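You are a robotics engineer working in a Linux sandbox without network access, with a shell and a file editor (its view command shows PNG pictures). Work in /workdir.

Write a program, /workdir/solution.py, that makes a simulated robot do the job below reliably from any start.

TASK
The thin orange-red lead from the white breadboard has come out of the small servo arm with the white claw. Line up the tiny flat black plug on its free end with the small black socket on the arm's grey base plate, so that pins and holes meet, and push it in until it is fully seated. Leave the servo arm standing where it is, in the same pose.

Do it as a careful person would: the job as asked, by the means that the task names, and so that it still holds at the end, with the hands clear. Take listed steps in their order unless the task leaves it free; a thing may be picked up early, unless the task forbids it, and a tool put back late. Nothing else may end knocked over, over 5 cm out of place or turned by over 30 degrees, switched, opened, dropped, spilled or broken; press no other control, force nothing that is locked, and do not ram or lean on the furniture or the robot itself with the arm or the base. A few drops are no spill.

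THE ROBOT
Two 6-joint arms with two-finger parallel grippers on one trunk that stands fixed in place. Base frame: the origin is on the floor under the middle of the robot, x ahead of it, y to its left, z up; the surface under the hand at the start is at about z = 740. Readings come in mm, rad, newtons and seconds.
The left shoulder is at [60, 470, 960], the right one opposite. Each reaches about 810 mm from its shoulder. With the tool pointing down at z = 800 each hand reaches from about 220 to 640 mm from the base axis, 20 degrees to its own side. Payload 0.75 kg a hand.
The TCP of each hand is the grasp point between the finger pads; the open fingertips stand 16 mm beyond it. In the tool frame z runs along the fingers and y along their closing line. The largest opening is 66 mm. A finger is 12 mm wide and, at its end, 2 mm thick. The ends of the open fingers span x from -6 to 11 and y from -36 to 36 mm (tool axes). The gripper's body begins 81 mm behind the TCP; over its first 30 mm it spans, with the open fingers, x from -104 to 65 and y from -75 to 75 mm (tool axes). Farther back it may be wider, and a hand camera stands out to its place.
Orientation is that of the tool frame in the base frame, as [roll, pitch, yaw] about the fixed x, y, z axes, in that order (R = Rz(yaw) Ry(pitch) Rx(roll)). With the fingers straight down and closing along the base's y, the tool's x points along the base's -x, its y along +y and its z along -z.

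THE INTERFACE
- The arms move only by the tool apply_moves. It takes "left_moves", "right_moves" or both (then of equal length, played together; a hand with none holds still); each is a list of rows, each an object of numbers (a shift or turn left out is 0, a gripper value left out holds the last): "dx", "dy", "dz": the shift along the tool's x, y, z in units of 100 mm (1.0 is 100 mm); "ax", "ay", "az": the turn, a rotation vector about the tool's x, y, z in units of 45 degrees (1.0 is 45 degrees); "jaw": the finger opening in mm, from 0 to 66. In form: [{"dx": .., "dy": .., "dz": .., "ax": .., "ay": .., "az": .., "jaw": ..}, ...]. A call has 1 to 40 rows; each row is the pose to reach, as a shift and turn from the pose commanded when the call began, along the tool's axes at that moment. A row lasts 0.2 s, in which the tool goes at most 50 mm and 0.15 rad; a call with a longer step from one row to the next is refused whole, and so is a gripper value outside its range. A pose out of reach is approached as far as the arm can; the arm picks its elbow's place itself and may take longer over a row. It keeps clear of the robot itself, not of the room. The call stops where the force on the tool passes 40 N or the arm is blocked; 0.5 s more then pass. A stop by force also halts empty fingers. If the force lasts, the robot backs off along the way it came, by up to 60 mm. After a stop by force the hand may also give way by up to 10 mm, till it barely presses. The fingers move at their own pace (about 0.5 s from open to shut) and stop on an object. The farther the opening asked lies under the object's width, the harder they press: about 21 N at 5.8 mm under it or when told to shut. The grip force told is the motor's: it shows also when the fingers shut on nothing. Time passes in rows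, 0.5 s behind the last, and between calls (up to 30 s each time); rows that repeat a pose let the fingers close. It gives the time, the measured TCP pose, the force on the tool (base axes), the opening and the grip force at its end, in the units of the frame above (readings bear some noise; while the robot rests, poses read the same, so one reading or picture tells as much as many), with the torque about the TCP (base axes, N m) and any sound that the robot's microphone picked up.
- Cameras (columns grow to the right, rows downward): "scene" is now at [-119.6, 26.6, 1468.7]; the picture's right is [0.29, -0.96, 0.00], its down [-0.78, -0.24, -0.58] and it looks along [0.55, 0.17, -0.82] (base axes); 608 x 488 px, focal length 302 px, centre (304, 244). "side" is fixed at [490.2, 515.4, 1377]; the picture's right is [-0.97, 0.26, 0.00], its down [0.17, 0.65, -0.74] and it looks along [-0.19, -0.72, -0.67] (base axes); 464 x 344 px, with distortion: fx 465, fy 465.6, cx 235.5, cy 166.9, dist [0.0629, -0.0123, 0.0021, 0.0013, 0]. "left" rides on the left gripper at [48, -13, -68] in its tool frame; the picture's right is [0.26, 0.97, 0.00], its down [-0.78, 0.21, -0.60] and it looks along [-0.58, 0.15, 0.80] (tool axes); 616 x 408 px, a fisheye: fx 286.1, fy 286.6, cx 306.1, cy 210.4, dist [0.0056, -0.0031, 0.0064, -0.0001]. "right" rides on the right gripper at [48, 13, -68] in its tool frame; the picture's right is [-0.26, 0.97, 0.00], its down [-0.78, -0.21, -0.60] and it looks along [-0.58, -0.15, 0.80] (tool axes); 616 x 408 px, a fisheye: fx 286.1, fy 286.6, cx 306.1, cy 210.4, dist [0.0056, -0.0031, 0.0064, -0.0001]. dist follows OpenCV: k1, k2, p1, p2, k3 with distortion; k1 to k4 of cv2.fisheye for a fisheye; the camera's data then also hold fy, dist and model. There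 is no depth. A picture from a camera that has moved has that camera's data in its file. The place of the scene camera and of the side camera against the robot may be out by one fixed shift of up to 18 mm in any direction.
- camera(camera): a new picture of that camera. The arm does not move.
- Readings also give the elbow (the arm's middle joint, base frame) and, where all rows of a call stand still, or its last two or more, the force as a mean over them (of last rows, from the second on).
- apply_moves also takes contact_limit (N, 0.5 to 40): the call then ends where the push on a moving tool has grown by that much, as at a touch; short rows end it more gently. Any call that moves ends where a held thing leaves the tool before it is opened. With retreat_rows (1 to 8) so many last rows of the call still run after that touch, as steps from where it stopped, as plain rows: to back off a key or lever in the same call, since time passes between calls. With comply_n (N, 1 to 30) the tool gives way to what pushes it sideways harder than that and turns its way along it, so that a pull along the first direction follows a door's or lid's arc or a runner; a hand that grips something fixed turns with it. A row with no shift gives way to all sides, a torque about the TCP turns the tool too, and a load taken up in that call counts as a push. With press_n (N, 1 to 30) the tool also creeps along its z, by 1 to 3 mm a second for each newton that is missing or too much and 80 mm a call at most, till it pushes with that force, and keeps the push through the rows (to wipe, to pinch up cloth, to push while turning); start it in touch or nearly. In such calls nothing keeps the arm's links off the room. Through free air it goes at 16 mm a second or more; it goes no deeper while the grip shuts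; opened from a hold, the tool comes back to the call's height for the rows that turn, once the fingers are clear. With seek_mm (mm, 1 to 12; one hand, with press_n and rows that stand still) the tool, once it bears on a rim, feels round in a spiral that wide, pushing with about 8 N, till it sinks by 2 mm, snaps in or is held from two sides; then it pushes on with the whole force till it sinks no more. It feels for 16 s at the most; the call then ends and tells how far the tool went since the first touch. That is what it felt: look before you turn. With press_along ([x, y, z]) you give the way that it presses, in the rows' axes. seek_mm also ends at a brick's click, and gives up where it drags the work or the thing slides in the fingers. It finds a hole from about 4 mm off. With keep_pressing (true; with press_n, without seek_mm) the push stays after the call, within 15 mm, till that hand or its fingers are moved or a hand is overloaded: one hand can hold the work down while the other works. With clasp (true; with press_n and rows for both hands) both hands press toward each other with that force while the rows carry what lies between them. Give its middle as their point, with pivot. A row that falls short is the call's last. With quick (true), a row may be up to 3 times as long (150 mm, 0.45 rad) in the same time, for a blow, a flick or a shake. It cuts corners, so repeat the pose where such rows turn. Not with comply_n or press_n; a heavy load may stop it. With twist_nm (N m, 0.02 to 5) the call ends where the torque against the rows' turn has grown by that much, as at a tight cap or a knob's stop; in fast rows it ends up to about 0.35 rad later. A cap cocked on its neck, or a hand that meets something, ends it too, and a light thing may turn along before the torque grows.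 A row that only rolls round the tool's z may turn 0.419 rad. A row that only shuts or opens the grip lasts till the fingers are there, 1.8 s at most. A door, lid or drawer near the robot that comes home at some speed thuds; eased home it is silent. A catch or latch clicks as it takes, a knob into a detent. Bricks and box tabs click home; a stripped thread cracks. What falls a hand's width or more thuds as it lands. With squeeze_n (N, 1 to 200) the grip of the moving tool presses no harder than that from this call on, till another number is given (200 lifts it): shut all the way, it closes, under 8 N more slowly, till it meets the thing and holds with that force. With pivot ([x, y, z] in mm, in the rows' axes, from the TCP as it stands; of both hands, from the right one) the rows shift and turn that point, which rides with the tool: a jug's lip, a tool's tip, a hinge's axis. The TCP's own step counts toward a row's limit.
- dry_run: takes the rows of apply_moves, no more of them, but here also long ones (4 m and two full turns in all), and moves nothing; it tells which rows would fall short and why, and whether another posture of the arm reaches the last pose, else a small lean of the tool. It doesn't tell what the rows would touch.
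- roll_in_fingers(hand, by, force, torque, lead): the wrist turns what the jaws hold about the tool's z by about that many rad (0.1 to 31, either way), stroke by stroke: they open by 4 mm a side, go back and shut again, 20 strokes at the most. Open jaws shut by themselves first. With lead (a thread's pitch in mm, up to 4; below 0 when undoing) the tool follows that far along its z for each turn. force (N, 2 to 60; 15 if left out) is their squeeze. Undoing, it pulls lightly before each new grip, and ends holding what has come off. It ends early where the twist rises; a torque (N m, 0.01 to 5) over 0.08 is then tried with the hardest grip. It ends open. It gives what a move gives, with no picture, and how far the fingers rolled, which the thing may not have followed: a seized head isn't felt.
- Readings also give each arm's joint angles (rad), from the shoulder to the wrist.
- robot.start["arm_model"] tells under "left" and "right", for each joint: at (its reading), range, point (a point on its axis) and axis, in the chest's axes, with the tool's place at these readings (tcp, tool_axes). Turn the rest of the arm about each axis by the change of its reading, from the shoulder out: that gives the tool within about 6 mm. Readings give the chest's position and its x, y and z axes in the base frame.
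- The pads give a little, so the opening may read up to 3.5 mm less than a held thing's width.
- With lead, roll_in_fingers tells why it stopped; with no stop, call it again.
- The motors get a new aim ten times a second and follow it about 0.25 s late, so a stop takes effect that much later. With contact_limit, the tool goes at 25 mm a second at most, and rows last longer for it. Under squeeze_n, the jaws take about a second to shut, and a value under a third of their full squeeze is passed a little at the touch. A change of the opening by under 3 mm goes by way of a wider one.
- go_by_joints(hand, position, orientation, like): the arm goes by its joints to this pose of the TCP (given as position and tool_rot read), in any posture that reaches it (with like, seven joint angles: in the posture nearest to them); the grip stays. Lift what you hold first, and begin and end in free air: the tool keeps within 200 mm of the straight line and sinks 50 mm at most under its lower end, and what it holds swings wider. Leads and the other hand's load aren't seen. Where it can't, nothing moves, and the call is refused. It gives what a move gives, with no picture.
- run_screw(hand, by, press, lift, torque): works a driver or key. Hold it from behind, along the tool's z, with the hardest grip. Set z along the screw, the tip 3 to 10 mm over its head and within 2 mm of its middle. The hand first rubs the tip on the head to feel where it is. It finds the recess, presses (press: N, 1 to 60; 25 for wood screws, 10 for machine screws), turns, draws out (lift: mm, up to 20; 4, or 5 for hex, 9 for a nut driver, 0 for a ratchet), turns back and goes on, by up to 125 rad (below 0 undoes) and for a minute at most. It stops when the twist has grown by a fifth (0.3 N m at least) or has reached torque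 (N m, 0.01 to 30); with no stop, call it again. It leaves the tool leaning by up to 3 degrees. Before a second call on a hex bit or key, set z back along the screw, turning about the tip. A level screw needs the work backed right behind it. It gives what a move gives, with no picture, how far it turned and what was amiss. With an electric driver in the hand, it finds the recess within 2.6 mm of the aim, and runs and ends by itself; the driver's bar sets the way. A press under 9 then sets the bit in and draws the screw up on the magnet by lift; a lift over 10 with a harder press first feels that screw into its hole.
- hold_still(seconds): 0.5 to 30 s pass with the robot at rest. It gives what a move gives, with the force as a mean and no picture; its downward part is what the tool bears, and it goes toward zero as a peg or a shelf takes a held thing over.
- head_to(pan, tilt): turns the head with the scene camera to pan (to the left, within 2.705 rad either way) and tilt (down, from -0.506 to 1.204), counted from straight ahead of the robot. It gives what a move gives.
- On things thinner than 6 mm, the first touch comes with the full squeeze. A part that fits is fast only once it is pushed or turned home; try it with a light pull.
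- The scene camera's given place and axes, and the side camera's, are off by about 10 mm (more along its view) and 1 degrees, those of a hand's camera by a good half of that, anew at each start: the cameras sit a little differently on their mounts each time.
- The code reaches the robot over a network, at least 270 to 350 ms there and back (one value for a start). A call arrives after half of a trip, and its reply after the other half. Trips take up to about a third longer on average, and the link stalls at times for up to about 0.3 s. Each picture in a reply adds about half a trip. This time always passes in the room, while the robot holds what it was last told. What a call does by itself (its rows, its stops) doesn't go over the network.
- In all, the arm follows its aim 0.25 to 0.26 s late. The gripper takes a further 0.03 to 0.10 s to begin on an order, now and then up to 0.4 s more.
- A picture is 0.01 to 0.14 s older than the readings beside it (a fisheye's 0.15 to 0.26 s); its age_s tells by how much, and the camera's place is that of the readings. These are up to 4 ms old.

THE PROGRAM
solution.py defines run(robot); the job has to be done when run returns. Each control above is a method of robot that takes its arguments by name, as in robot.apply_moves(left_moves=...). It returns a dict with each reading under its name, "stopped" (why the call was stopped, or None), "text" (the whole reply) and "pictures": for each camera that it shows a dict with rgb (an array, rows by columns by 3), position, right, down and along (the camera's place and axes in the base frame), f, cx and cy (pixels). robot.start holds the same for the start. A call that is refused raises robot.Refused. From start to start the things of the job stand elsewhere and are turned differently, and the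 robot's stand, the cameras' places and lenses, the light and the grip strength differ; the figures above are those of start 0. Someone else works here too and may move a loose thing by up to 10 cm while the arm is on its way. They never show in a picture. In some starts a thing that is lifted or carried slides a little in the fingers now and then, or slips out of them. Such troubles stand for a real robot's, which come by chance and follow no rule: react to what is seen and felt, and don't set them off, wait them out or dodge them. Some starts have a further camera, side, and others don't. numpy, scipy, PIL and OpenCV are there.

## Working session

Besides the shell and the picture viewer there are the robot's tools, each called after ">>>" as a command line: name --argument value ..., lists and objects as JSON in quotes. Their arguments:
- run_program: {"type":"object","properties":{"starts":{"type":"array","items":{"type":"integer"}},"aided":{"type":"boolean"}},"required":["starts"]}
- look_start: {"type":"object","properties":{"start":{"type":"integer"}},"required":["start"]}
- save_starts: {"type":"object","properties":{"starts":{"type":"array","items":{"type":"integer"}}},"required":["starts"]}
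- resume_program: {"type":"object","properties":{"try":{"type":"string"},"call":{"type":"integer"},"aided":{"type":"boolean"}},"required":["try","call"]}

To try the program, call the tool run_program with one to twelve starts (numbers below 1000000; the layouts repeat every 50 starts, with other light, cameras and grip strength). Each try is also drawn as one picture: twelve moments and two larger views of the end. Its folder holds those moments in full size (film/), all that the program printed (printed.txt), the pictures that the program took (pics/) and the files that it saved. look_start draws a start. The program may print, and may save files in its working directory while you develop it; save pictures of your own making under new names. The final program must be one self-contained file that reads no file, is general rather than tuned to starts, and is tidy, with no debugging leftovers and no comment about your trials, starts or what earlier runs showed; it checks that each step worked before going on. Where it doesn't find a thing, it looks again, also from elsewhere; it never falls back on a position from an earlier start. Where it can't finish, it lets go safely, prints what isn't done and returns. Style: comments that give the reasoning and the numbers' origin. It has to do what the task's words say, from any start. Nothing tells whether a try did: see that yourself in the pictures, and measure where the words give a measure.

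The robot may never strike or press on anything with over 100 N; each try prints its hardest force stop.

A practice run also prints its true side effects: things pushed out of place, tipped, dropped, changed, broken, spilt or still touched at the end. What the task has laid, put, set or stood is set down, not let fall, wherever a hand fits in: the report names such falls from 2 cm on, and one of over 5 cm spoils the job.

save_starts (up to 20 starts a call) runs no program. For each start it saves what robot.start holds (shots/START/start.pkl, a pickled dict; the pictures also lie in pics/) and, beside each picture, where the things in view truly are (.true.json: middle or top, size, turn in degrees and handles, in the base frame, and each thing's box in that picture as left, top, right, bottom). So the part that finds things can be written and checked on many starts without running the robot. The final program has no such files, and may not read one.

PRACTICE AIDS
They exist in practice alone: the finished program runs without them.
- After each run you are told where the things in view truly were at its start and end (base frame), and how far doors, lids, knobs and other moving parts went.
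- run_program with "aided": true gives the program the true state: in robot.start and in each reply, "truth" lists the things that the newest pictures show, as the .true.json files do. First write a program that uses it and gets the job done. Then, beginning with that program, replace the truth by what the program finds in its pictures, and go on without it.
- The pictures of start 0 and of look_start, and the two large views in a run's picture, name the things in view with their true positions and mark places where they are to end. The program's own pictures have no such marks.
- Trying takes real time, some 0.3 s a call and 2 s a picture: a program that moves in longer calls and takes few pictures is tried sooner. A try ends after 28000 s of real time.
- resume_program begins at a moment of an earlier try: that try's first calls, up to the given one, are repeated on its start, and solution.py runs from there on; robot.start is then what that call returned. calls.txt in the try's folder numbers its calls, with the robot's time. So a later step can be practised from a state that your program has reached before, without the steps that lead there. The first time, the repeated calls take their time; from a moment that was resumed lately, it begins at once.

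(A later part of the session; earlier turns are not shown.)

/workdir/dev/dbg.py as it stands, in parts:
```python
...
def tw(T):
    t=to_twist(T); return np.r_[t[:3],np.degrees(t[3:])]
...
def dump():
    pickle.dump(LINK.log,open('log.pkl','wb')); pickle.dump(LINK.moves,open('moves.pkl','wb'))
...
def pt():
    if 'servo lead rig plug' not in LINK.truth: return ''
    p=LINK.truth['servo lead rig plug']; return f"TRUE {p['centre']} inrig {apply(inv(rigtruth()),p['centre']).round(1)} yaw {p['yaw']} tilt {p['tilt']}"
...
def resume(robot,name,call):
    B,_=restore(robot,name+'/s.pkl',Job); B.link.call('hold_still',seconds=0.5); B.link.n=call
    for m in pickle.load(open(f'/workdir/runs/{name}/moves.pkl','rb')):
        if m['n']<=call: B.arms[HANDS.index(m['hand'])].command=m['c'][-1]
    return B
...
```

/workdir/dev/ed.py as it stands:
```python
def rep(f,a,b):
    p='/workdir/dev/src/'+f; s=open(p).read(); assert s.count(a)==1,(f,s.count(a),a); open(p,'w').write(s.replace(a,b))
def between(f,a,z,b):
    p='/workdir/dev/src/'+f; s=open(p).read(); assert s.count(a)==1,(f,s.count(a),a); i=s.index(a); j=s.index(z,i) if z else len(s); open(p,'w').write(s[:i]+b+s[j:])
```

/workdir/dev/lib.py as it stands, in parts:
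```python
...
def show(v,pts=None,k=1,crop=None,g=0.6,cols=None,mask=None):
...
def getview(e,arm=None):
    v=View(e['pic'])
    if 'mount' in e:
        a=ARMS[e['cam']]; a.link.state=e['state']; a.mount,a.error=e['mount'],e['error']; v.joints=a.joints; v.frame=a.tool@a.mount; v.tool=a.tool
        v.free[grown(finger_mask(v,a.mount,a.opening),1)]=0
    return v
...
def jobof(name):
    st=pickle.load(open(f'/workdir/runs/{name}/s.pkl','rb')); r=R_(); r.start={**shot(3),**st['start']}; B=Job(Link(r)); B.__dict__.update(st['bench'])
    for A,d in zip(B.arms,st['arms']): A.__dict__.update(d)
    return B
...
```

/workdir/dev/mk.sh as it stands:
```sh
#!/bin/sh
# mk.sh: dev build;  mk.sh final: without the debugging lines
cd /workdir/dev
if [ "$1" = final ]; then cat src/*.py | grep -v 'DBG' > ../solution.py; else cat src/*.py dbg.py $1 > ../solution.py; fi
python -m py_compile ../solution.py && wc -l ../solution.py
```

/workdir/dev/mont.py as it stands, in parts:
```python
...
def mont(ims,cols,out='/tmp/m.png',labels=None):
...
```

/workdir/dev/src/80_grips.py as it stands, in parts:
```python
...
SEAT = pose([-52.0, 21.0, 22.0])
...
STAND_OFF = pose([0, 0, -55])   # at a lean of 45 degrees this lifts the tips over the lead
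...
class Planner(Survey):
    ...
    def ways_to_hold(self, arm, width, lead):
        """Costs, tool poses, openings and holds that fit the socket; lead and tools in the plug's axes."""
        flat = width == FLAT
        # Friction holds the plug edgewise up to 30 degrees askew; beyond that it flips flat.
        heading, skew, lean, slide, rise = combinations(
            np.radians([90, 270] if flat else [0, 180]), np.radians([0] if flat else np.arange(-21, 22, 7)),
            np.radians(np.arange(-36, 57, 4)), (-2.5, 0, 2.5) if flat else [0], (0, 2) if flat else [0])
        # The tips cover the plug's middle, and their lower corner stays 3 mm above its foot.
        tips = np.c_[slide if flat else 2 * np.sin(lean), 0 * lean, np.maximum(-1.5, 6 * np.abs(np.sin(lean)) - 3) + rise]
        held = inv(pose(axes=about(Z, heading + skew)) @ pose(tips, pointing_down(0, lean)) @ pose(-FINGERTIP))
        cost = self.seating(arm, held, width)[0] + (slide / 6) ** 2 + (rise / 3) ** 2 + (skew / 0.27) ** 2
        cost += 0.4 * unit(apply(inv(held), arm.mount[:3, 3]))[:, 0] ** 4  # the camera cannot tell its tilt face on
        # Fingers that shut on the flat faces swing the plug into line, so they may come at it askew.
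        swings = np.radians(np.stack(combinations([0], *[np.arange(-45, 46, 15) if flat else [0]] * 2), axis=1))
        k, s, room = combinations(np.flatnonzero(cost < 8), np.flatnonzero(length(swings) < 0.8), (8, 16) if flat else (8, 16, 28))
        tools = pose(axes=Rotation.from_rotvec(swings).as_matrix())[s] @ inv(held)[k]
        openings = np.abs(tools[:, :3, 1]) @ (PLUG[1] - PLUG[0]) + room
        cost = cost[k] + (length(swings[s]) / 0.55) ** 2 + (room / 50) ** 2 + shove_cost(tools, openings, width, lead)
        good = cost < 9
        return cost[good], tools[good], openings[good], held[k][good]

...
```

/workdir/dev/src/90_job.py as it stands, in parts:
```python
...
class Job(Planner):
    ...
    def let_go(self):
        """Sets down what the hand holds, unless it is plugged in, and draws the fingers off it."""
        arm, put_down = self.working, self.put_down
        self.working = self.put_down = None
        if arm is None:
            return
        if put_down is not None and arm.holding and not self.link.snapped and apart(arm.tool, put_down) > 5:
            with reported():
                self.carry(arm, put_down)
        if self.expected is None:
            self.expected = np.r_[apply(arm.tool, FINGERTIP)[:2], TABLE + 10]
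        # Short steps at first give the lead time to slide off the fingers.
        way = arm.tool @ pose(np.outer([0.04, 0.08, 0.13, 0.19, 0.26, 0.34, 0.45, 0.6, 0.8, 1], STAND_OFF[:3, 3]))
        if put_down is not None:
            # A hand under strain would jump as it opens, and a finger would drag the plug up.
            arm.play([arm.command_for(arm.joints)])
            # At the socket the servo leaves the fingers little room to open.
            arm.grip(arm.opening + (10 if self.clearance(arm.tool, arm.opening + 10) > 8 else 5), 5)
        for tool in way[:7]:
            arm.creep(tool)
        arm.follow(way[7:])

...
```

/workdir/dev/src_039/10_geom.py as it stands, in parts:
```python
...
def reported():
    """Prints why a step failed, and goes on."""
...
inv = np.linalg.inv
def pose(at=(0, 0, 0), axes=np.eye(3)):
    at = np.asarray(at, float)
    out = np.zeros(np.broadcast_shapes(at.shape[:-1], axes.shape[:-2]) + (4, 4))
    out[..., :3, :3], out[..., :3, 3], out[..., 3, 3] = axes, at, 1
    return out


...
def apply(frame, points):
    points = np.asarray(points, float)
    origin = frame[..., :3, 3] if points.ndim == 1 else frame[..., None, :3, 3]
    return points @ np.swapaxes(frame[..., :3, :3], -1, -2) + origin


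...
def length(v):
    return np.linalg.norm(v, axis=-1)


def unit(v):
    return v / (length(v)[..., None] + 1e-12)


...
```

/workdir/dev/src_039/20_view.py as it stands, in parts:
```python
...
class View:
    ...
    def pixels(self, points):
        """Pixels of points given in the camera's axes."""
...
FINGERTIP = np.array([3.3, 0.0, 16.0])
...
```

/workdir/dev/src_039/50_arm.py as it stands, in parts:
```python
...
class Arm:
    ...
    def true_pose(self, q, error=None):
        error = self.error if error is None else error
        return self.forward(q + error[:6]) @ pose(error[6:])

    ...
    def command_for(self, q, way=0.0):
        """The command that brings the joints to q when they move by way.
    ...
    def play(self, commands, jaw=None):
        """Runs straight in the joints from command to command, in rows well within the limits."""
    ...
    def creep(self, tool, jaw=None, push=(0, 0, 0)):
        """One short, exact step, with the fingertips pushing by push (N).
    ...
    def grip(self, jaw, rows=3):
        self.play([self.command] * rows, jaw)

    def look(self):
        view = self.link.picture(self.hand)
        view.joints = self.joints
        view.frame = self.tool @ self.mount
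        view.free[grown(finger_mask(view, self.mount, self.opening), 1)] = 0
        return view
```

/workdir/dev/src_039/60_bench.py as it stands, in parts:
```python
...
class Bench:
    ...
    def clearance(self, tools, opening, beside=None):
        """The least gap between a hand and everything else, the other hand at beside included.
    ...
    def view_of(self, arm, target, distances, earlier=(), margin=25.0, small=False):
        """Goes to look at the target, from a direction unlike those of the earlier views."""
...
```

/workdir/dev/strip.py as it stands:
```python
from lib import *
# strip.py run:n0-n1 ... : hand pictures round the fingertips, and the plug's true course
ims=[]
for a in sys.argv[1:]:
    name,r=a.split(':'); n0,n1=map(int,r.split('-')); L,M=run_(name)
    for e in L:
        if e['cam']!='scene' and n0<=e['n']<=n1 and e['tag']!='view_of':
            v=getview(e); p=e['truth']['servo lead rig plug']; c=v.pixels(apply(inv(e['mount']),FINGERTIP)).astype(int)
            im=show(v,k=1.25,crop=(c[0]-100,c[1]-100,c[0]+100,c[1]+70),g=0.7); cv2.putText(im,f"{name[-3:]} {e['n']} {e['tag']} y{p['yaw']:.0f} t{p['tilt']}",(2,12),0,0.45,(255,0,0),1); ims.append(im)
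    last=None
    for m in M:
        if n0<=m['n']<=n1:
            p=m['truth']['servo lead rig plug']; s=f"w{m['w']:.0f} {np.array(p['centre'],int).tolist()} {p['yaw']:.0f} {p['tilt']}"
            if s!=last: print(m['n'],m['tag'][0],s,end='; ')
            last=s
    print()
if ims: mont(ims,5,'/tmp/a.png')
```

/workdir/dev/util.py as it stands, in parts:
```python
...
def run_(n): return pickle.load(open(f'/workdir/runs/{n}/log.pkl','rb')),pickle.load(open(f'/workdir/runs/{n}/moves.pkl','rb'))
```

```bash
cd /workdir/dev; cat > t.py <<'E'
from lib import *
B=jobof('040_start117'); L,M=run_('040_start117'); a=B.arms[1]
T=None
for m in M:
    if 66<=m['n']<=80:
        p=m['truth']['servo lead rig plug']; t=a.true_pose(m['q']); c=a.true_pose(m['c'][-1])
        print(m['n'],m['tag'],'w',m['w'],apply(inv(B.rig)@t,FINGERTIP).round(1),'cmd',apply(inv(B.rig)@c,FINGERTIP).round(1),m['F'],p['centre'],p['yaw'],p['tilt'])
print(M[-1]['truth'].keys(), B.controller[:3,3], length((B.rig@SEAT-B.controller)[:3,3]))
for k,v in M[-1]['truth'].items(): print(k,v.get('centre'),v.get('yaw'))
E
python t.py; python strip.py 040_start117:46-118 >/dev/null; ls ../runs/040_start117 ../runs/040_start117/film
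```

```text
67 creep w 2.2 [-51.7  23.6  27.7] cmd [-60.5  21.6  59.7] [26.3, 23.6, -6.2] [502.0, -90.0, 770.0] -149.0 1
68 creep w 2.2 [-52.9  23.2  27.4] cmd [-56.8  21.6  43.1] [12.8, 11.2, 1.2] [503.0, -89.0, 770.0] -149.0 0
69 creep w 2.2 [-50.1  23.4  19.3] cmd [-52.1  22.4  26.8] [8.1, 6.8, 3.7] [501.0, -90.0, 762.0] -148.0 0
70 creep w 2.2 [-50.4  23.4  19.2] cmd [-54.3  22.2  30.6] [-21.8, -20.5, 1.3] [501.0, -90.0, 762.0] -148.0 0
71 creep w 2.2 [-50.7  23.4  18.8] cmd [-44.5  24.2  12.3] [23.1, 20.3, 12.7] [501.0, -90.0, 762.0] -148.0 0
72 creep w 2.2 [-50.4  23.4  19.1] cmd [-51.3  23.6  23.6] [-20.7, -17.4, 4.6] [501.0, -90.0, 762.0] -148.0 0
73 let_go w 2.2 [-50.5  23.4  19.3] cmd [-57.1  22.6  39.8] [3.0, 2.8, -3.9] [501.0, -90.0, 762.0] -148.0 0
74 grip w 7.0 [-50.   23.4  18.2] cmd [-57.1  22.6  39.8] [21.4, 19.1, -3.7] [502.0, -89.0, 762.0] -149.0 0
75 creep w 6.6 [-49.2  23.3  20.8] cmd [-60.6  22.   56. ] [11.6, 10.4, -8.2] [501.0, -91.0, 765.0] -145.0 10
76 creep w 6.6 [-51.   23.1  25.4] cmd [-61.6  21.9  57.7] [25.7, 22.6, -5.8] [502.0, -90.0, 769.0] -145.0 11
77 creep w 6.6 [-50.   23.4  27.9] cmd [-55.1  22.7  39.1] [-23.3, -20.4, 2.3] [502.0, -91.0, 772.0] -145.0 10
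78 creep w 6.6 [-50.4  23.3  29.1] cmd [-57.8  22.1  50.8] [12.6, 10.8, -1.5] [502.0, -91.0, 773.0] -145.0 10
79 creep w 6.6 [-48.5  23.4  31. ] cmd [-61.3  21.2  68.6] [1.8, 1.2, -8.4] [500.0, -92.0, 775.0] -145.0 10
80 creep w 6.6 [-49.6  22.9  38.2] cmd [-61.6  21.1  73.8] [5.9, 4.6, -8.9] [501.0, -91.0, 782.0] -145.0 10
dict_keys(['servo lead rig plug', 'servo claw rig', 'claw finger', 'claw thumb', 'claw wrist', 'claw boom', 'claw turntable', 'servo lead', 'pan knob', 'roll knob', 'tilt knob', 'knob board', 'crocodile clip', 'claw wire', 'roll wire', 'pan wire', 'weight disc', 'tilt wire', 'fibreboard base plate', 'stripboard', 'test cube', 'pliers', 'breadboard', 'green test lead', 'white test lead', 'claw knob', 'timer chip']) [650.83 286.23 740.  ] 409.67316439710083
servo lead rig plug [502.0, -89.0, 762.0] -154.0
servo claw rig [447.0, -98.0, 765.0] -149.0
claw finger [318.0, -154.0, 828.0] None
claw thumb [339.0, -187.0, 828.0] None
claw wrist [358.0, -145.0, 814.0] None
claw boom [402.0, -115.0, 826.0] None
claw turntable [445.0, -95.0, 815.0] None
servo lead [628.0, 62.0, 763.0] None
pan knob [524.0, 219.0, 769.0] None
roll knob [544.0, 194.0, 769.0] None
tilt knob [563.0, 169.0, 769.0] None
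knob board [572.0, 187.0, 760.0] -52.0
crocodile clip [600.0, 262.0, 800.0] -142.0
claw wire [616.0, 244.0, 798.0] None
roll wire [603.0, 266.0, 793.0] None
pan wire [605.0, 265.0, 794.0] None
weight disc [649.0, 263.0, 768.0] -102.0
tilt wire [649.0, 230.0, 801.0] None
fibreboard base plate [682.0, 351.0, 742.0] -113.0
stripboard [525.0, -695.0, 748.0] -84.0
test cube [700.0, -435.0, 748.0] -78.0
pliers [607.0, -716.0, 748.0] -94.0
breadboard [684.0, 271.0, 806.0] -142.0
green test lead [781.0, -160.0, 763.0] None
white test lead [829.0, -189.0, 762.0] None
claw knob [583.0, 144.0, 769.0] None
timer chip [663.0, 259.0, 804.0] -142.0
../runs/040_start117:
calls.txt
detail.txt
film
film.png
log.pkl
moves.pkl
pics
printed.txt
s.pkl
solution.py

../runs/040_start117/film:
00_0s.png
01_12s.png
02_34s.png
03_59s.png
04_76s.png
05_100s.png
06_123s.png
07_140s.png
08_163s.png
09_199s.png
10_225s.png
11_253s.png
```

View /tmp/a.png

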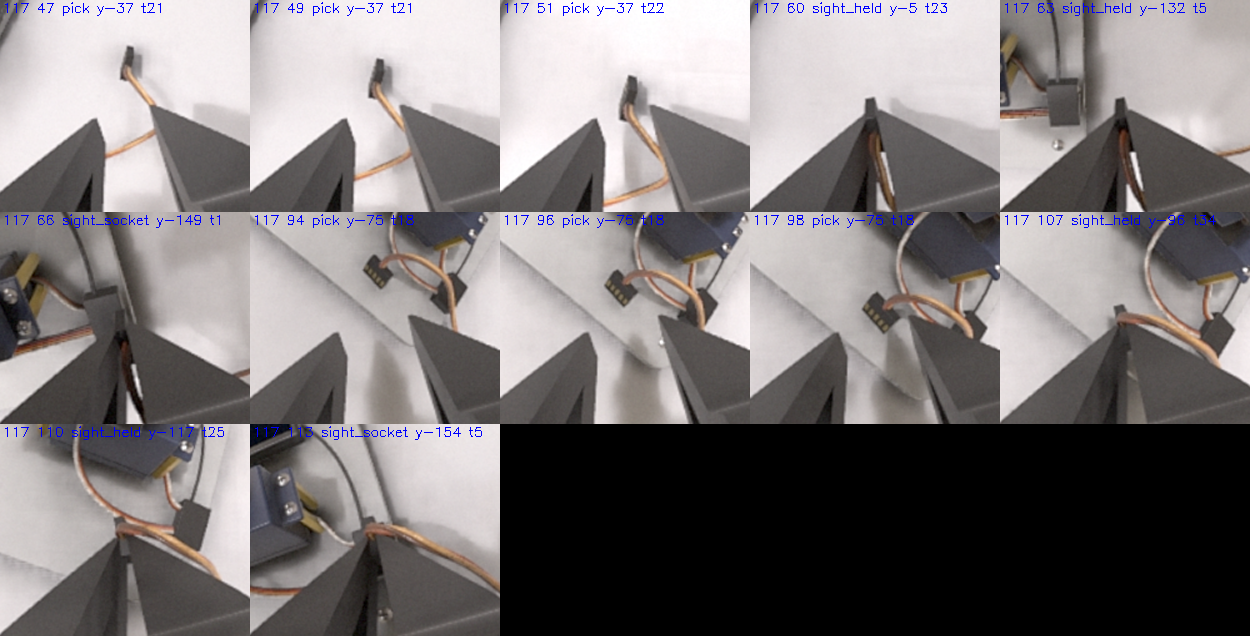

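```bash
cd /workdir/dev; cat src/30_rig.py | head -30; cat > y8.py <<'E'
def run(robot):
    B=resume(robot,'040_start117',72); l,r=B.arms; a=r; T=a.tool
    try:
        print([B.clearance(T,a.opening+k) for k in (0,4,10,16)])
        B.view_of(l,apply(B.rig@SEAT,[0,0,12]),(120,150,180),small=True)
        a.play([a.command_for(a.joints)]); a.grip(a.opening+5,5)
        a.look(); l.look()
        for z in (2,4,7,10,14,24,45):
            a.creep(T@pose([0,0,-z])); a.look(); l.look(); print(z,tw(inv(T)@a.tool)[:3],a.opening,pt())
    except Failed as f: print(f)
    finally: dump()
E
./mk.sh y8.py
```

```text
# ---------------------------------------------------------------- the servo arm
# Its dark parts as boxes (low corner, high corner), triangulated from hand pictures and
# scaled to its 120 x 110 mm plate. Origin: on the bench under the turntable's axis;
# x points to the claw.

RIG = boxes(
    [-57.9, 12.2, 9.2, -46.3, 29.7, 15.7],     # socket
    [-37.8, -52.7, 9.2, 37.5, -32.5, 16.6],    # display
    [-29.7, -9.8, 9.2, 10.1, 9.6, 45.3],       # base servo
    [-37.0, -9.0, 35.5, 17.2, 9.0, 38.0],      # its flange
    [-15.9, -22.3, 53.0, 15.6, 16.6, 54.6],    # turntable
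    [-9.7, -20.2, 56.2, 9.7, 15.6, 95.2],      # shoulder servo
    [-12.8, -22.3, 53.2, 12.5, -20.7, 103.2],  # its bracket
    [-10.7, 23.2, 75.0, 36.1, 24.8, 96.1],     # boom: two cheeks, front and servo
    [-10.8, -24.8, 75.0, 34.6, -23.2, 96.0],
    [34.0, -38.7, 74.0, 35.8, 24.7, 97.1],
    [35.8, -29.8, 75.7, 71.9, 9.7, 95.1],
    [-36.5, -7.7, 9.2, 17.3, 7.7, 35.1],       # from here on rough hulls of posts, knob, wrist
    [-8.6, -20.2, 95.6, 8.6, 8.6, 102.3],
    [-6.7, -36.5, 79.3, 6.7, -25.0, 92.7],
    [35.5, -36.5, 77.4, 64.3, 17.3, 93.7],
    [72.0, -21.1, 63.0, 120.0, 21.1, 91.8])
RIG_SHARP = 11
# What the hands keep off: the tower with the boom's cables and the white claw, and the plate.
TOWER = np.vstack([RIG[2:], boxes([10, -27, 74, 72, 25, 103], [10, -39, 74, 72, 25, 95], [120, -34, 78, 172, 34, 98])])
FOOT = np.vstack([RIG[:2], boxes([-60, -55, 0, 60, 55, 9])])


1749 ../solution.py
```

>>> resume_program --try "040_start117" --call 72 --aided true

```text
start 117: the program ran to its end; ended at 152 s after 1 calls; force stops 0; side effects: rig plug is still touched; servo lead is still touched; picture: runs/041_start117/film.png
truly, at the start (base frame, mm): servo lead rig plug middle [347.0, -22.0, 746.0], turned -37.0 degrees; servo claw rig middle [447.0, -98.0, 765.0], turned -148.0 degrees; claw finger middle [319.0, -154.0, 828.0], turned to 17.5 degrees (shut 0.0, open 35.0); claw thumb middle [339.0, -188.0, 828.0], turned to 17.5 degrees (shut 0.0, open 35.0); claw wrist middle [358.0, -145.0, 815.0], turned to 0.0 degrees (shut -75.0, open 75.0); claw boom middle [402.0, -115.0, 826.0], turned to -0.0 degrees (shut -25.0, open 50.0); claw turntable middle [445.0, -95.0, 815.0], turned to -0.0 degrees (shut -75.0, open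 75.0); servo lead middle [536.0, 118.0, 766.0]; pan knob middle [524.0, 219.0, 769.0], turned to 0.0 degrees (shut -150.0, open 150.0); roll knob middle [544.0, 194.0, 769.0], turned to -0.0 degrees (shut -150.0, open 150.0); tilt knob middle [563.0, 169.0, 769.0], turned to -50.0 degrees (shut -150.0, open 150.0); knob board middle [572.0, 187.0, 760.0], turned -52.0 degrees; crocodile clip middle [600.0, 262.0, 800.0], turned -142.0 degrees; claw wire middle [616.0, 244.0, 798.0]; roll wire middle [603.0, 266.0, 793.0]; pan wire middle [605.0, 265.0, 794.0]
truly, at the end (base frame, mm): servo lead rig plug middle [501.0, -90.0, 762.0], turned -148.0 degrees; servo claw rig middle [447.0, -98.0, 765.0], turned -148.0 degrees; claw turntable middle [445.0, -95.0, 815.0], turned to -0.0 degrees (shut -75.0, open 75.0); claw boom middle [402.0, -115.0, 826.0], turned to -0.1 degrees (shut -25.0, open 50.0); claw wrist middle [358.0, -145.0, 815.0], turned to 0.0 degrees (shut -75.0, open 75.0); servo lead middle [625.0, 59.0, 764.0]; claw thumb middle [339.0, -188.0, 828.0], turned to 17.5 degrees (shut 0.0, open 35.0); claw finger middle [318.0, -154.0, 828.0], turned to 17.5 degrees (shut 0.0, open 35.0); knob board middle [572.0, 187.0, 760.0], turned -52.0 degrees; green test lead middle [781.0, -160.0, 763.0]; crocodile clip middle [658.0, 188.0, 793.0], turned -142.0 degrees; white test lead middle [828.0, -189.0, 762.0]; tilt wire middle [649.0, 230.0, 801.0]; claw wire middle [616.0, 244.0, 798.0]; crocodile clip middle [600.0, 262.0, 800.0], turned -142.0 degrees; roll wire middle [603.0, 266.0, 793.0]
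truly, parts that move: claw finger turns from 0 (shut) to 35 (open) degrees: 17.5 at the start, 17.5 to 17.5 on the way, 17.5 at the end; claw thumb turns from 0 (shut) to 35 (open) degrees: 17.5 at the start, 17.5 to 17.5 on the way, 17.5 at the end; claw wrist turns from -75 (shut) to 75 (open) degrees: 0 at the start, 0 to 0 on the way, 0 at the end; claw boom turns from -25 (shut) to 50 (open) degrees: -0 at the start, -0.1 to -0 on the way, -0.1 at the end; claw turntable turns from -75 (shut) to 75 (open) degrees: -0 at the start, -0 to -0 on the way, -0 at the end; pan knob turns from -150 (shut) to 150 (open) degrees: 0 at the start, 0 to 0 on the way, 0 at the end; roll knob turns from -150 (shut) to 150 (open) degrees: -0 at the start, -0 to -0 on the way, 0 at the end; tilt knob turns from -150 (shut) to 150 (open) degrees: -50 at the start, -50 to -50 on the way, -50 at the end
[np.float64(4.95343017578125), np.float64(3.912881851196289), np.float64(0.9129095077514648), np.float64(-2.087061882019043)]
[72] the left hand cannot get a view of [502. -95. 774.] @view_of<run<<module><_run_code
```

```bash
cd /workdir/dev; cat > y8.py <<'E'
def run(robot):
    B=resume(robot,'040_start117',72); l,r=B.arms; a=r; T=a.tool
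    try:
        with reported(): B.view_of(l,apply(B.rig@SEAT,[-20,0,12]),(180,210,250,300))
        a.play([a.command_for(a.joints)]); a.grip(a.opening+5,5)
        a.look(); l.look()
        for z in (2,4,7,10,14,24,45):
            a.creep(T@pose([0,0,-z])); a.look(); l.look(); print(z,tw(inv(T)@a.tool)[:3],a.opening,pt())
    except Failed as f: print(f)
    finally: dump()
E
./mk.sh y8.py
```

```text
1748 ../solution.py
```

>>> resume_program --try "040_start117" --call 72 --aided true

```text
start 117: the program ran to its end; ended at 171 s after 26 calls; force stops 0; side effects: rig plug is still touched; servo lead is still touched; picture: runs/042_start117/film.png
truly, at the start (base frame, mm): servo lead rig plug middle [347.0, -22.0, 746.0], turned -37.0 degrees; servo claw rig middle [447.0, -98.0, 765.0], turned -148.0 degrees; claw finger middle [319.0, -154.0, 828.0], turned to 17.5 degrees (shut 0.0, open 35.0); claw thumb middle [339.0, -188.0, 828.0], turned to 17.5 degrees (shut 0.0, open 35.0); claw wrist middle [358.0, -145.0, 815.0], turned to 0.0 degrees (shut -75.0, open 75.0); claw boom middle [402.0, -115.0, 826.0], turned to -0.0 degrees (shut -25.0, open 50.0); claw turntable middle [445.0, -95.0, 815.0], turned to -0.0 degrees (shut -75.0, open 75.0); servo lead middle [536.0, 118.0, 766.0]; pan knob middle [524.0, 219.0, 769.0], turned to 0.0 degrees (shut -150.0, open 150.0); roll knob middle [544.0, 194.0, 769.0], turned to -0.0 degrees (shut -150.0, open 150.0); tilt knob middle [563.0, 169.0, 769.0], turned to -50.0 degrees (shut -150.0, open 150.0); knob board middle [572.0, 187.0, 760.0], turned -52.0 degrees; crocodile clip middle [600.0, 262.0, 800.0], turned -142.0 degrees; claw wire middle [616.0, 244.0, 798.0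]; roll wire middle [603.0, 266.0, 793.0]; pan wire middle [605.0, 265.0, 794.0]
truly, at the end (base frame, mm): servo lead rig plug middle [501.0, -90.0, 804.0], turned -143.0 degrees; servo claw rig middle [447.0, -98.0, 765.0], turned -148.0 degrees; claw turntable middle [445.0, -95.0, 815.0], turned to -0.0 degrees (shut -75.0, open 75.0); claw boom middle [402.0, -115.0, 826.0], turned to -0.1 degrees (shut -25.0, open 50.0); claw wrist middle [358.0, -145.0, 815.0], turned to 0.0 degrees (shut -75.0, open 75.0); claw thumb middle [339.0, -188.0, 828.0], turned to 17.5 degrees (shut 0.0, open 35.0); claw finger middle [318.0, -154.0, 828.0], turned to 17.5 degrees (shut 0.0, open 35.0); servo lead middle [620.0, 61.0, 771.0]; claw knob middle [583.0, 144.0, 769.0], turned to 0.0 degrees (shut -150.0, open 150.0); tilt knob middle [563.0, 169.0, 769.0], turned to -50.0 degrees (shut -150.0, open 150.0); knob board middle [572.0, 187.0, 760.0], turned -52.0 degrees; green test lead middle [781.0, -160.0, 763.0]; crocodile clip middle [658.0, 188.0, 793.0], turned -142.0 degrees; white test lead middle [828.0, -189.0, 762.0]; crocodile clip middle [600.0, 262.0, 800.0], turned -142.0 degrees; weight disc middle [649.0, 263.0, 768.0], turned -102.0 degrees
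truly, parts that move: claw finger turns from 0 (shut) to 35 (open) degrees: 17.5 at the start, 17.5 to 17.5 on the way, 17.5 at the end; claw thumb turns from 0 (shut) to 35 (open) degrees: 17.5 at the start, 17.5 to 17.5 on the way, 17.5 at the end; claw wrist turns from -75 (shut) to 75 (open) degrees: 0 at the start, 0 to 0 on the way, 0 at the end; claw boom turns from -25 (shut) to 50 (open) degrees: -0 at the start, -0.1 to -0 on the way, -0.1 at the end; claw turntable turns from -75 (shut) to 75 (open) degrees: -0 at the start, -0 to -0 on the way, -0 at the end; pan knob turns from -150 (shut) to 150 (open) degrees: 0 at the start, 0 to 0 on the way, 0 at the end; roll knob turns from -150 (shut) to 150 (open) degrees: -0 at the start, -0 to -0 on the way, -0 at the end; tilt knob turns from -150 (shut) to 150 (open) degrees: -50 at the start, -50 to -50 on the way, -50 at the end
[72] the left hand cannot get a view of [519. -85. 774.] @view_of<run<<module><_run_code
2 [-0.06 -0.15 -1.32] 7.0 TRUE [502.0, -89.0, 762.0] inrig [-51.4  21.5  22. ] yaw -148.0 tilt 0
  [80] ['heard: pop']
4 [ 0.1  -1.81 -2.87] 6.6 TRUE [501.0, -91.0, 763.0] inrig [-49.5  22.7  23. ] yaw -145.0 tilt 11
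7 [ 0.73  2.41 -8.66] 6.6 TRUE [504.0, -88.0, 769.0] inrig [-53.6  21.7  29. ] yaw -144.0 tilt 12
10 [  0.22   0.48 -10.77] 6.6 TRUE [503.0, -90.0, 771.0] inrig [-51.7  22.9  31. ] yaw -144.0 tilt 11
14 [ -0.39  -0.95 -14.03] 6.6 TRUE [502.0, -91.0, 774.0] inrig [-50.4  23.2  34. ] yaw -144.0 tilt 11
24 [  0.72  -0.55 -23.76] 6.6 TRUE [501.0, -90.0, 784.0] inrig [-50.   21.8  44. ] yaw -144.0 tilt 11
45 [  0.35  -1.61 -42.94] 6.6 TRUE [500.0, -90.0, 803.0] inrig [-49.2  21.3  63. ] yaw -143.0 tilt 11
```

```bash
cd /workdir/dev; cat > t.py <<'E'
from lib import *
L,M=run_('042_start117'); ims=[]
for e in L:
    if e['cam']=='right':
        v=getview(e); p=e['truth']['servo lead rig plug']; c=v.pixels(apply(inv(e['mount']),FINGERTIP)).astype(int)
        im=show(v,k=2,crop=(c[0]-70,c[1]-40,c[0]+90,c[1]+130),g=0.6); cv2.putText(im,f"{e['n']} {e['tag']} y{p['yaw']:.0f} t{p['tilt']}",(2,12),0,0.45,(255,0,0),1); ims.append(im)
mont(ims,4,'/tmp/a.png')
E
python t.py
```

```text
(no output)
```

View /tmp/a.png

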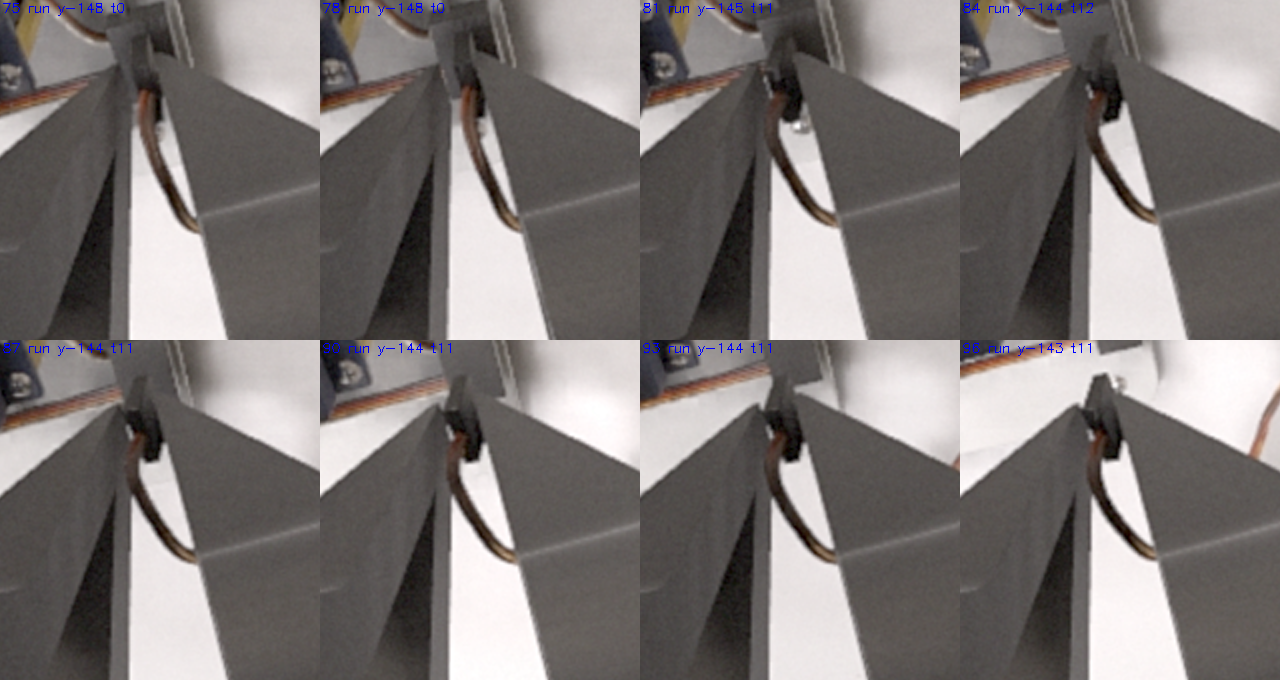

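```bash
cd /workdir/dev; cat > y8.py <<'E'
def run(robot):
    B=resume(robot,'040_start117',72); l,r=B.arms; a=r; T=a.tool; w=a.opening
    try:
        a.play([a.command_for(a.joints)]); a.grip(w+5,5)
        s=max((-1,1),key=lambda s:B.clearance(T@pose([0,5*s,0]),w+15))
        for k in (10,15,20):
            a.grip(w+k,3)
            T1=T@pose([0,s*(k-5)/2,0]); a.creep(T1); a.look(); print(k,tw(inv(T)@a.tool)[:3],a.opening,pt())
        for z in (2,4,7,10,14,24,45):
            a.creep(T1@pose([0,0,-z])); a.look(); print(z,tw(inv(T)@a.tool)[:3],a.opening,pt())
    except Failed as f: print(f)
    finally: dump()
E
./mk.sh y8.py
```

```text
1750 ../solution.py
```

>>> resume_program --try "040_start117" --call 72 --aided true

```text
start 117: the program ran to its end; ended at 175 s after 26 calls; force stops 0; side effects: none; picture: runs/043_start117/film.png
truly, at the start (base frame, mm): servo lead rig plug middle [347.0, -22.0, 746.0], turned -37.0 degrees; servo claw rig middle [447.0, -98.0, 765.0], turned -148.0 degrees; claw finger middle [319.0, -154.0, 828.0], turned to 17.5 degrees (shut 0.0, open 35.0); claw thumb middle [339.0, -188.0, 828.0], turned to 17.5 degrees (shut 0.0, open 35.0); claw wrist middle [358.0, -145.0, 815.0], turned to 0.0 degrees (shut -75.0, open 75.0); claw boom middle [402.0, -115.0, 826.0], turned to -0.0 degrees (shut -25.0, open 50.0); claw turntable middle [445.0, -95.0, 815.0], turned to -0.0 degrees (shut -75.0, open 75.0); servo lead middle [536.0, 118.0, 766.0]; pan knob middle [524.0, 219.0, 769.0], turned to 0.0 degrees (shut -150.0, open 150.0); roll knob middle [544.0, 194.0, 769.0], turned to -0.0 degrees (shut -150.0, open 150.0); tilt knob middle [563.0, 169.0, 769.0], turned to -50.0 degrees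 (shut -150.0, open 150.0); knob board middle [572.0, 187.0, 760.0], turned -52.0 degrees; crocodile clip middle [600.0, 262.0, 800.0], turned -142.0 degrees; claw wire middle [616.0, 244.0, 798.0]; roll wire middle [603.0, 266.0, 793.0]; pan wire middle [605.0, 265.0, 794.0]
truly, at the end (base frame, mm): servo lead rig plug middle [502.0, -89.0, 762.0], turned -148.0 degrees; servo claw rig middle [447.0, -98.0, 765.0], turned -148.0 degrees; claw turntable middle [445.0, -95.0, 815.0], turned to -0.0 degrees (shut -75.0, open 75.0); claw boom middle [402.0, -115.0, 826.0], turned to -0.1 degrees (shut -25.0, open 50.0); claw wrist middle [358.0, -145.0, 815.0], turned to 0.1 degrees (shut -75.0, open 75.0); claw thumb middle [339.0, -188.0, 828.0], turned to 17.5 degrees (shut 0.0, open 35.0); servo lead middle [627.0, 60.0, 763.0]; claw finger middle [318.0, -154.0, 828.0], turned to 17.5 degrees (shut 0.0, open 35.0); claw knob middle [583.0, 144.0, 769.0], turned to 0.0 degrees (shut -150.0, open 150.0); tilt knob middle [563.0, 169.0, 769.0], turned to -50.0 degrees (shut -150.0, open 150.0); knob board middle [572.0, 187.0, 760.0], turned -52.0 degrees; green test lead middle [781.0, -160.0, 763.0]; crocodile clip middle [658.0, 188.0, 793.0], turned -142.0 degrees; white test lead middle [829.0, -189.0, 762.0]; crocodile clip middle [600.0, 262.0, 800.0], turned -142.0 degrees; weight disc middle [649.0, 263.0, 768.0], turned -102.0 degrees
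truly, parts that move: claw finger turns from 0 (shut) to 35 (open) degrees: 17.5 at the start, 17.5 to 17.5 on the way, 17.5 at the end; claw thumb turns from 0 (shut) to 35 (open) degrees: 17.5 at the start, 17.5 to 17.5 on the way, 17.5 at the end; claw wrist turns from -75 (shut) to 75 (open) degrees: 0 at the start, 0 to 0.1 on the way, 0.1 at the end; claw boom turns from -25 (shut) to 50 (open) degrees: -0 at the start, -0.1 to -0 on the way, -0.1 at the end; claw turntable turns from -75 (shut) to 75 (open) degrees: -0 at the start, -0 to -0 on the way, -0 at the end; pan knob turns from -150 (shut) to 150 (open) degrees: 0 at the start, 0 to 0 on the way, 0 at the end; roll knob turns from -150 (shut) to 150 (open) degrees: -0 at the start, -0 to -0 on the way, -0 at the end; tilt knob turns from -150 (shut) to 150 (open) degrees: -50 at the start, -50 to -50 on the way, -50 at the end
10 [0.37 1.84 0.29] 12.6 TRUE [502.0, -89.0, 762.0] inrig [-51.4  21.5  22. ] yaw -148.0 tilt 0
15 [0.64 3.34 0.83] 17.6 TRUE [502.0, -89.0, 762.0] inrig [-51.4  21.5  22. ] yaw -148.0 tilt 0
20 [0.33 6.26 0.63] 22.6 TRUE [502.0, -89.0, 762.0] inrig [-51.4  21.5  22. ] yaw -148.0 tilt 0
2 [ 0.69  6.95 -0.69] 22.6 TRUE [502.0, -89.0, 762.0] inrig [-51.4  21.5  22. ] yaw -148.0 tilt 0
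4 [-0.5   7.7  -5.29] 22.6 TRUE [502.0, -89.0, 762.0] inrig [-51.4  21.5  22. ] yaw -148.0 tilt 0
7 [ 0.5   7.49 -8.26] 22.6 TRUE [502.0, -89.0, 762.0] inrig [-51.4  21.5  22. ] yaw -148.0 tilt 0
10 [  0.46   9.01 -13.55] 22.6 TRUE [502.0, -89.0, 762.0] inrig [-51.4  21.5  22. ] yaw -148.0 tilt 0
14 [ -0.11   7.25 -13.69] 22.6 TRUE [502.0, -89.0, 762.0] inrig [-51.4  21.5  22. ] yaw -148.0 tilt 0
24 [  0.06   8.1  -21.8 ] 22.6 TRUE [502.0, -89.0, 762.0] inrig [-51.4  21.5  22. ] yaw -148.0 tilt 0
45 [ -0.65   7.7  -42.8 ] 22.6 TRUE [502.0, -89.0, 762.0] inrig [-51.4  21.5  22. ] yaw -148.0 tilt 0
```

```bash
cd /workdir/dev; sed -i 's/042_/043_/; s/k=2,/k=1.5,/; s/mont(ims,4/mont(ims,5/' t.py; python t.py
```

```text
(no output)
```

View /tmp/a.png

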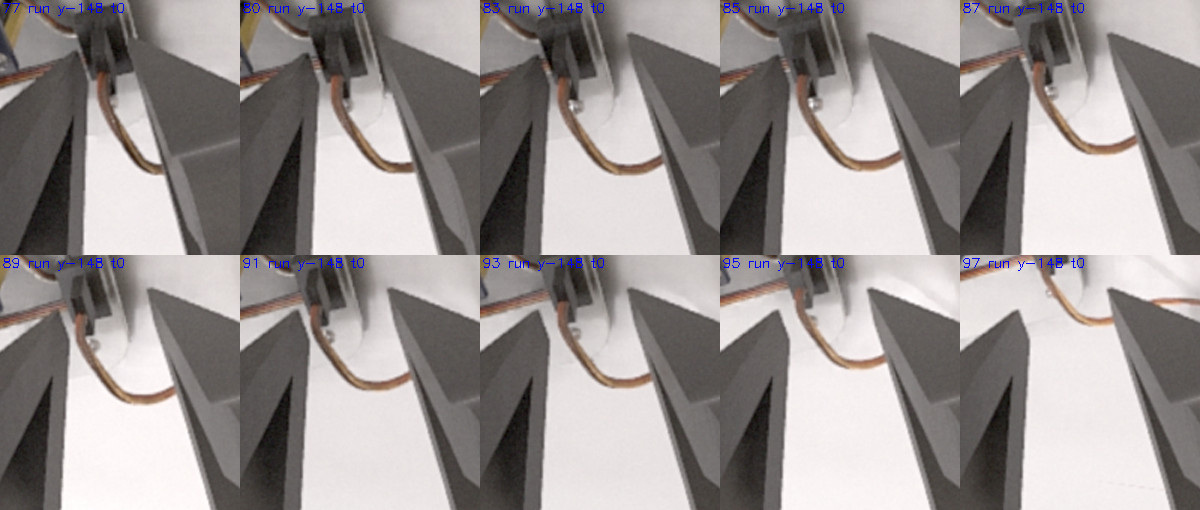

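```bash
cd /workdir/dev; python - <<'E'
from ed import *
between('src/90_job.py','        # Short steps at first give the lead time','        for tool in way[:7]:','''        start, opening = arm.tool, arm.opening
        if put_down is not None:
            # A hand under strain would jump as it opens, and a finger would drag the plug up.
            arm.play([arm.command_for(arm.joints)])
            arm.grip(opening + 5, 5)
            # The hand wavers by 2 mm as it rises, so the fingers open further. Where the servo
            # leaves one of them no room, the hand gives way to the other side.
            aside = max(np.outer([0, -4, 4], [0, 1, 0]), key=lambda shift: min(self.clearance(start @ pose(shift), opening + 14), 6))
            arm.creep(start @ pose(0.4 * aside), opening + 9)
            start = start @ pose(aside)
            arm.creep(start, opening + 14)
        # Short steps at first give the lead time to slide off the fingers.
        way = start @ pose(np.outer([0.04, 0.08, 0.13, 0.19, 0.26, 0.34, 0.45, 0.6, 0.8, 1], STAND_OFF[:3, 3]))
''')
rep('src/80_grips.py','''        cost += 0.4 * unit(apply(inv(held), arm.mount[:3, 3]))[:, 0] ** 4  # the camera cannot tell its tilt face on
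''','''        # The camera cannot tell its tilt when it sees it face on or end on.
        cost += unit(apply(inv(held), arm.mount[:3, 3])) ** [4, 0, 20] @ [0.4, 0, 0.5]
''')
E
cat ed.py; sed -n '/def let_go/,/def display_lit/p' src/90_job.py; cat t_plan.py; ls ../runs | grep -E 'start(7|57|107)$'
```

```text
def rep(f,a,b):
    p='/workdir/dev/src/'+f; s=open(p).read(); assert s.count(a)==1,(f,s.count(a),a); open(p,'w').write(s.replace(a,b))
def between(f,a,z,b):
    p='/workdir/dev/src/'+f; s=open(p).read(); assert s.count(a)==1,(f,s.count(a),a); i=s.index(a); j=s.index(z,i) if z else len(s); open(p,'w').write(s[:i]+b+s[j:])
    def let_go(self):
        """Sets down what the hand holds, unless it is plugged in, and draws the fingers off it."""
        arm, put_down = self.working, self.put_down
        self.working = self.put_down = None
        if arm is None:
            return
        if put_down is not None and arm.holding and not self.link.snapped and apart(arm.tool, put_down) > 5:
            with reported():
                self.carry(arm, put_down)
        if self.expected is None:
            self.expected = np.r_[apply(arm.tool, FINGERTIP)[:2], TABLE + 10]
        # Short steps at first give the lead time to slide off the fingers.
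        way = arm.tool @ pose(np.outer([0.04, 0.08, 0.13, 0.19, 0.26, 0.34, 0.45, 0.6, 0.8, 1], STAND_OFF[:3, 3]))
        if put_down is not None:
            # A hand under strain would jump as it opens, and a finger would drag the plug up.
            arm.play([arm.command_for(arm.joints)])
            # At the socket the servo leaves the fingers little room to open.
            arm.grip(arm.opening + (10 if self.clearance(arm.tool, arm.opening + 10) > 8 else 5), 5)
        for tool in way[:7]:
            arm.creep(tool)
        arm.follow(way[7:])

    def display_lit(self):
from lib import *
import time
S={0:(414,-9,-151,517,95,15),1:(406,-114,-22,390,66,-50),2:(391,-72,-109,413,40,-84),3:(468,-194,42,422,-70,41),4:(445,-194,-107,376,93,7),5:(359,-158,98,381,77,31),6:(475,-115,-103,341,33,133),7:(433,1,112,501,182,-157),8:(448,-88,-63,435,144,71),9:(523,-168,-73,397,-14,-20),10:(441,-59,-17,408,172,26),11:(465,-59,40,419,208,49),12:(369,-105,75,411,97,-97),13:(459,-60,-50,334,-57,102),14:(396,-113,-87,416,80,-91),15:(473,-77,-105,320,96,-55),16:(386,-99,29,416,111,-100),17:(447,-98,-148,347,-22,-37),19:(405,-70,-175,457,115,85)}
def lead_of(run):
    k=pickle.load(open(f'/workdir/runs/{run}/s.pkl','rb'))['k']; l=apply(inv(k['plug']),k['lead'])
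    return l*[-np.sign(l[6,0]),np.sign(l[15,1]),1]
CURL,STRAIGHT=lead_of('023_start5'),lead_of('024_start7')
r=R_(); r.start=shot(7); DISCS={s:np.array(truth(s)['knob board']['centre'][:2])+76 if 'knob board' in truth(s) else np.array([650,310]) for s in S}
def setup(s,disc,cls=None):
    B=(cls or Planner)(Link(r)); B.rig=on_bench([s[0],s[1],np.radians(s[2])]); B.controller=on_bench([*disc,0])
    plug=pose([s[3],s[4],746],about(Z,np.radians(s[5]))); e=apply(inv(plug),B.controller[:3,3])
    return B,plug,apply(plug,(CURL if e[0]>0 else STRAIGHT)*[1,np.sign(e[1]),1])
def desc(g,plug):
    if g.arm is None: return 'none'
    z=g.tool[:3,2]; return f"{g.cost:.1f} {g.arm.hand} w{g.width:.0f} lean {np.degrees(np.arcsin(-g.tool[2,0])):.0f} open {g.opening:.0f}"
def trial(i,s,disc):
    B,plug,lead=setup(s,disc); t=time.time(); g=B.plan_grip(plug,lead); o=f"{i} d{length((B.rig@SEAT-B.controller)[:3,3]):.0f} {desc(g,plug)}"; c=g.cost
    if g.cost>2.5:
        B.at_rest=(plug,lead); d=B.plan_drag(lead)
        if d.cost+1.2<g.cost:
            sh=apply(d.end,FINGERTIP)-apply(d.start,FINGERTIP); a=B.controller[:3,3]; sw=wrapped(bearing(plug[:3,3]+sh-a)-bearing(plug[:3,3]-a))
            M=pose(plug[:3,3]+sh,about(Z,.6*sw))@pose(-plug[:3,3]); g=B.plan_grip(M@plug,apply(M,lead)); c=g.cost
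            o+=f" | drag {d.cost:.1f} {d.arm.hand} {sh[:2].round()} -> {desc(g,plug)}"
    return c,o+f" {time.time()-t:.0f}s"
if __name__=='__main__':
    if len(sys.argv)==1:
        for i,s in S.items(): print(trial(i,s,DISCS[i])[1])
    else:
        rng=np.random.default_rng(1); K=list(S); C=[]
        while len(C)<int(sys.argv[1]):
            a,b,c=rng.choice(K,3); s=np.r_[np.array(S[a][:2])-DISCS[a]+DISCS[c],rng.uniform(-180,180),np.array(S[b][3:5])-DISCS[b]+DISCS[c],S[b][5]].round()
            if box_distance(apply(inv(on_bench([*s[:2],np.radians(s[2])])),[[*s[3:5],746]]),boxes([-60,-55,0,172,55,100]))[0]<45: continue
            cost,o=trial(len(C),s,DISCS[c]); C.append(cost)
            if cost>5.5: print(s.astype(int),o)
        print(np.histogram(C,[0,1,2,3,4,5.5,8,99,np.inf])[0])
019_start7
021_start7
024_start7
025_start7
028_start7
033_start57
040_start107Traceback (most recent call last):
  File "<stdin>", line 2, in <module>
  File "/workdir/dev/ed.py", line 4, in between
    p='/workdir/dev/src/'+f; s=open(p).read(); assert s.count(a)==1,(f,s.count(a),a); i=s.index(a); j=s.index(z,i) if z else len(s); open(p,'w').write(s[:i]+b+s[j:])
                               ~~~~^^^
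FileNotFoundError: [Errno 2] No such file or directory: '/workdir/dev/src/src/90_job.py'
```

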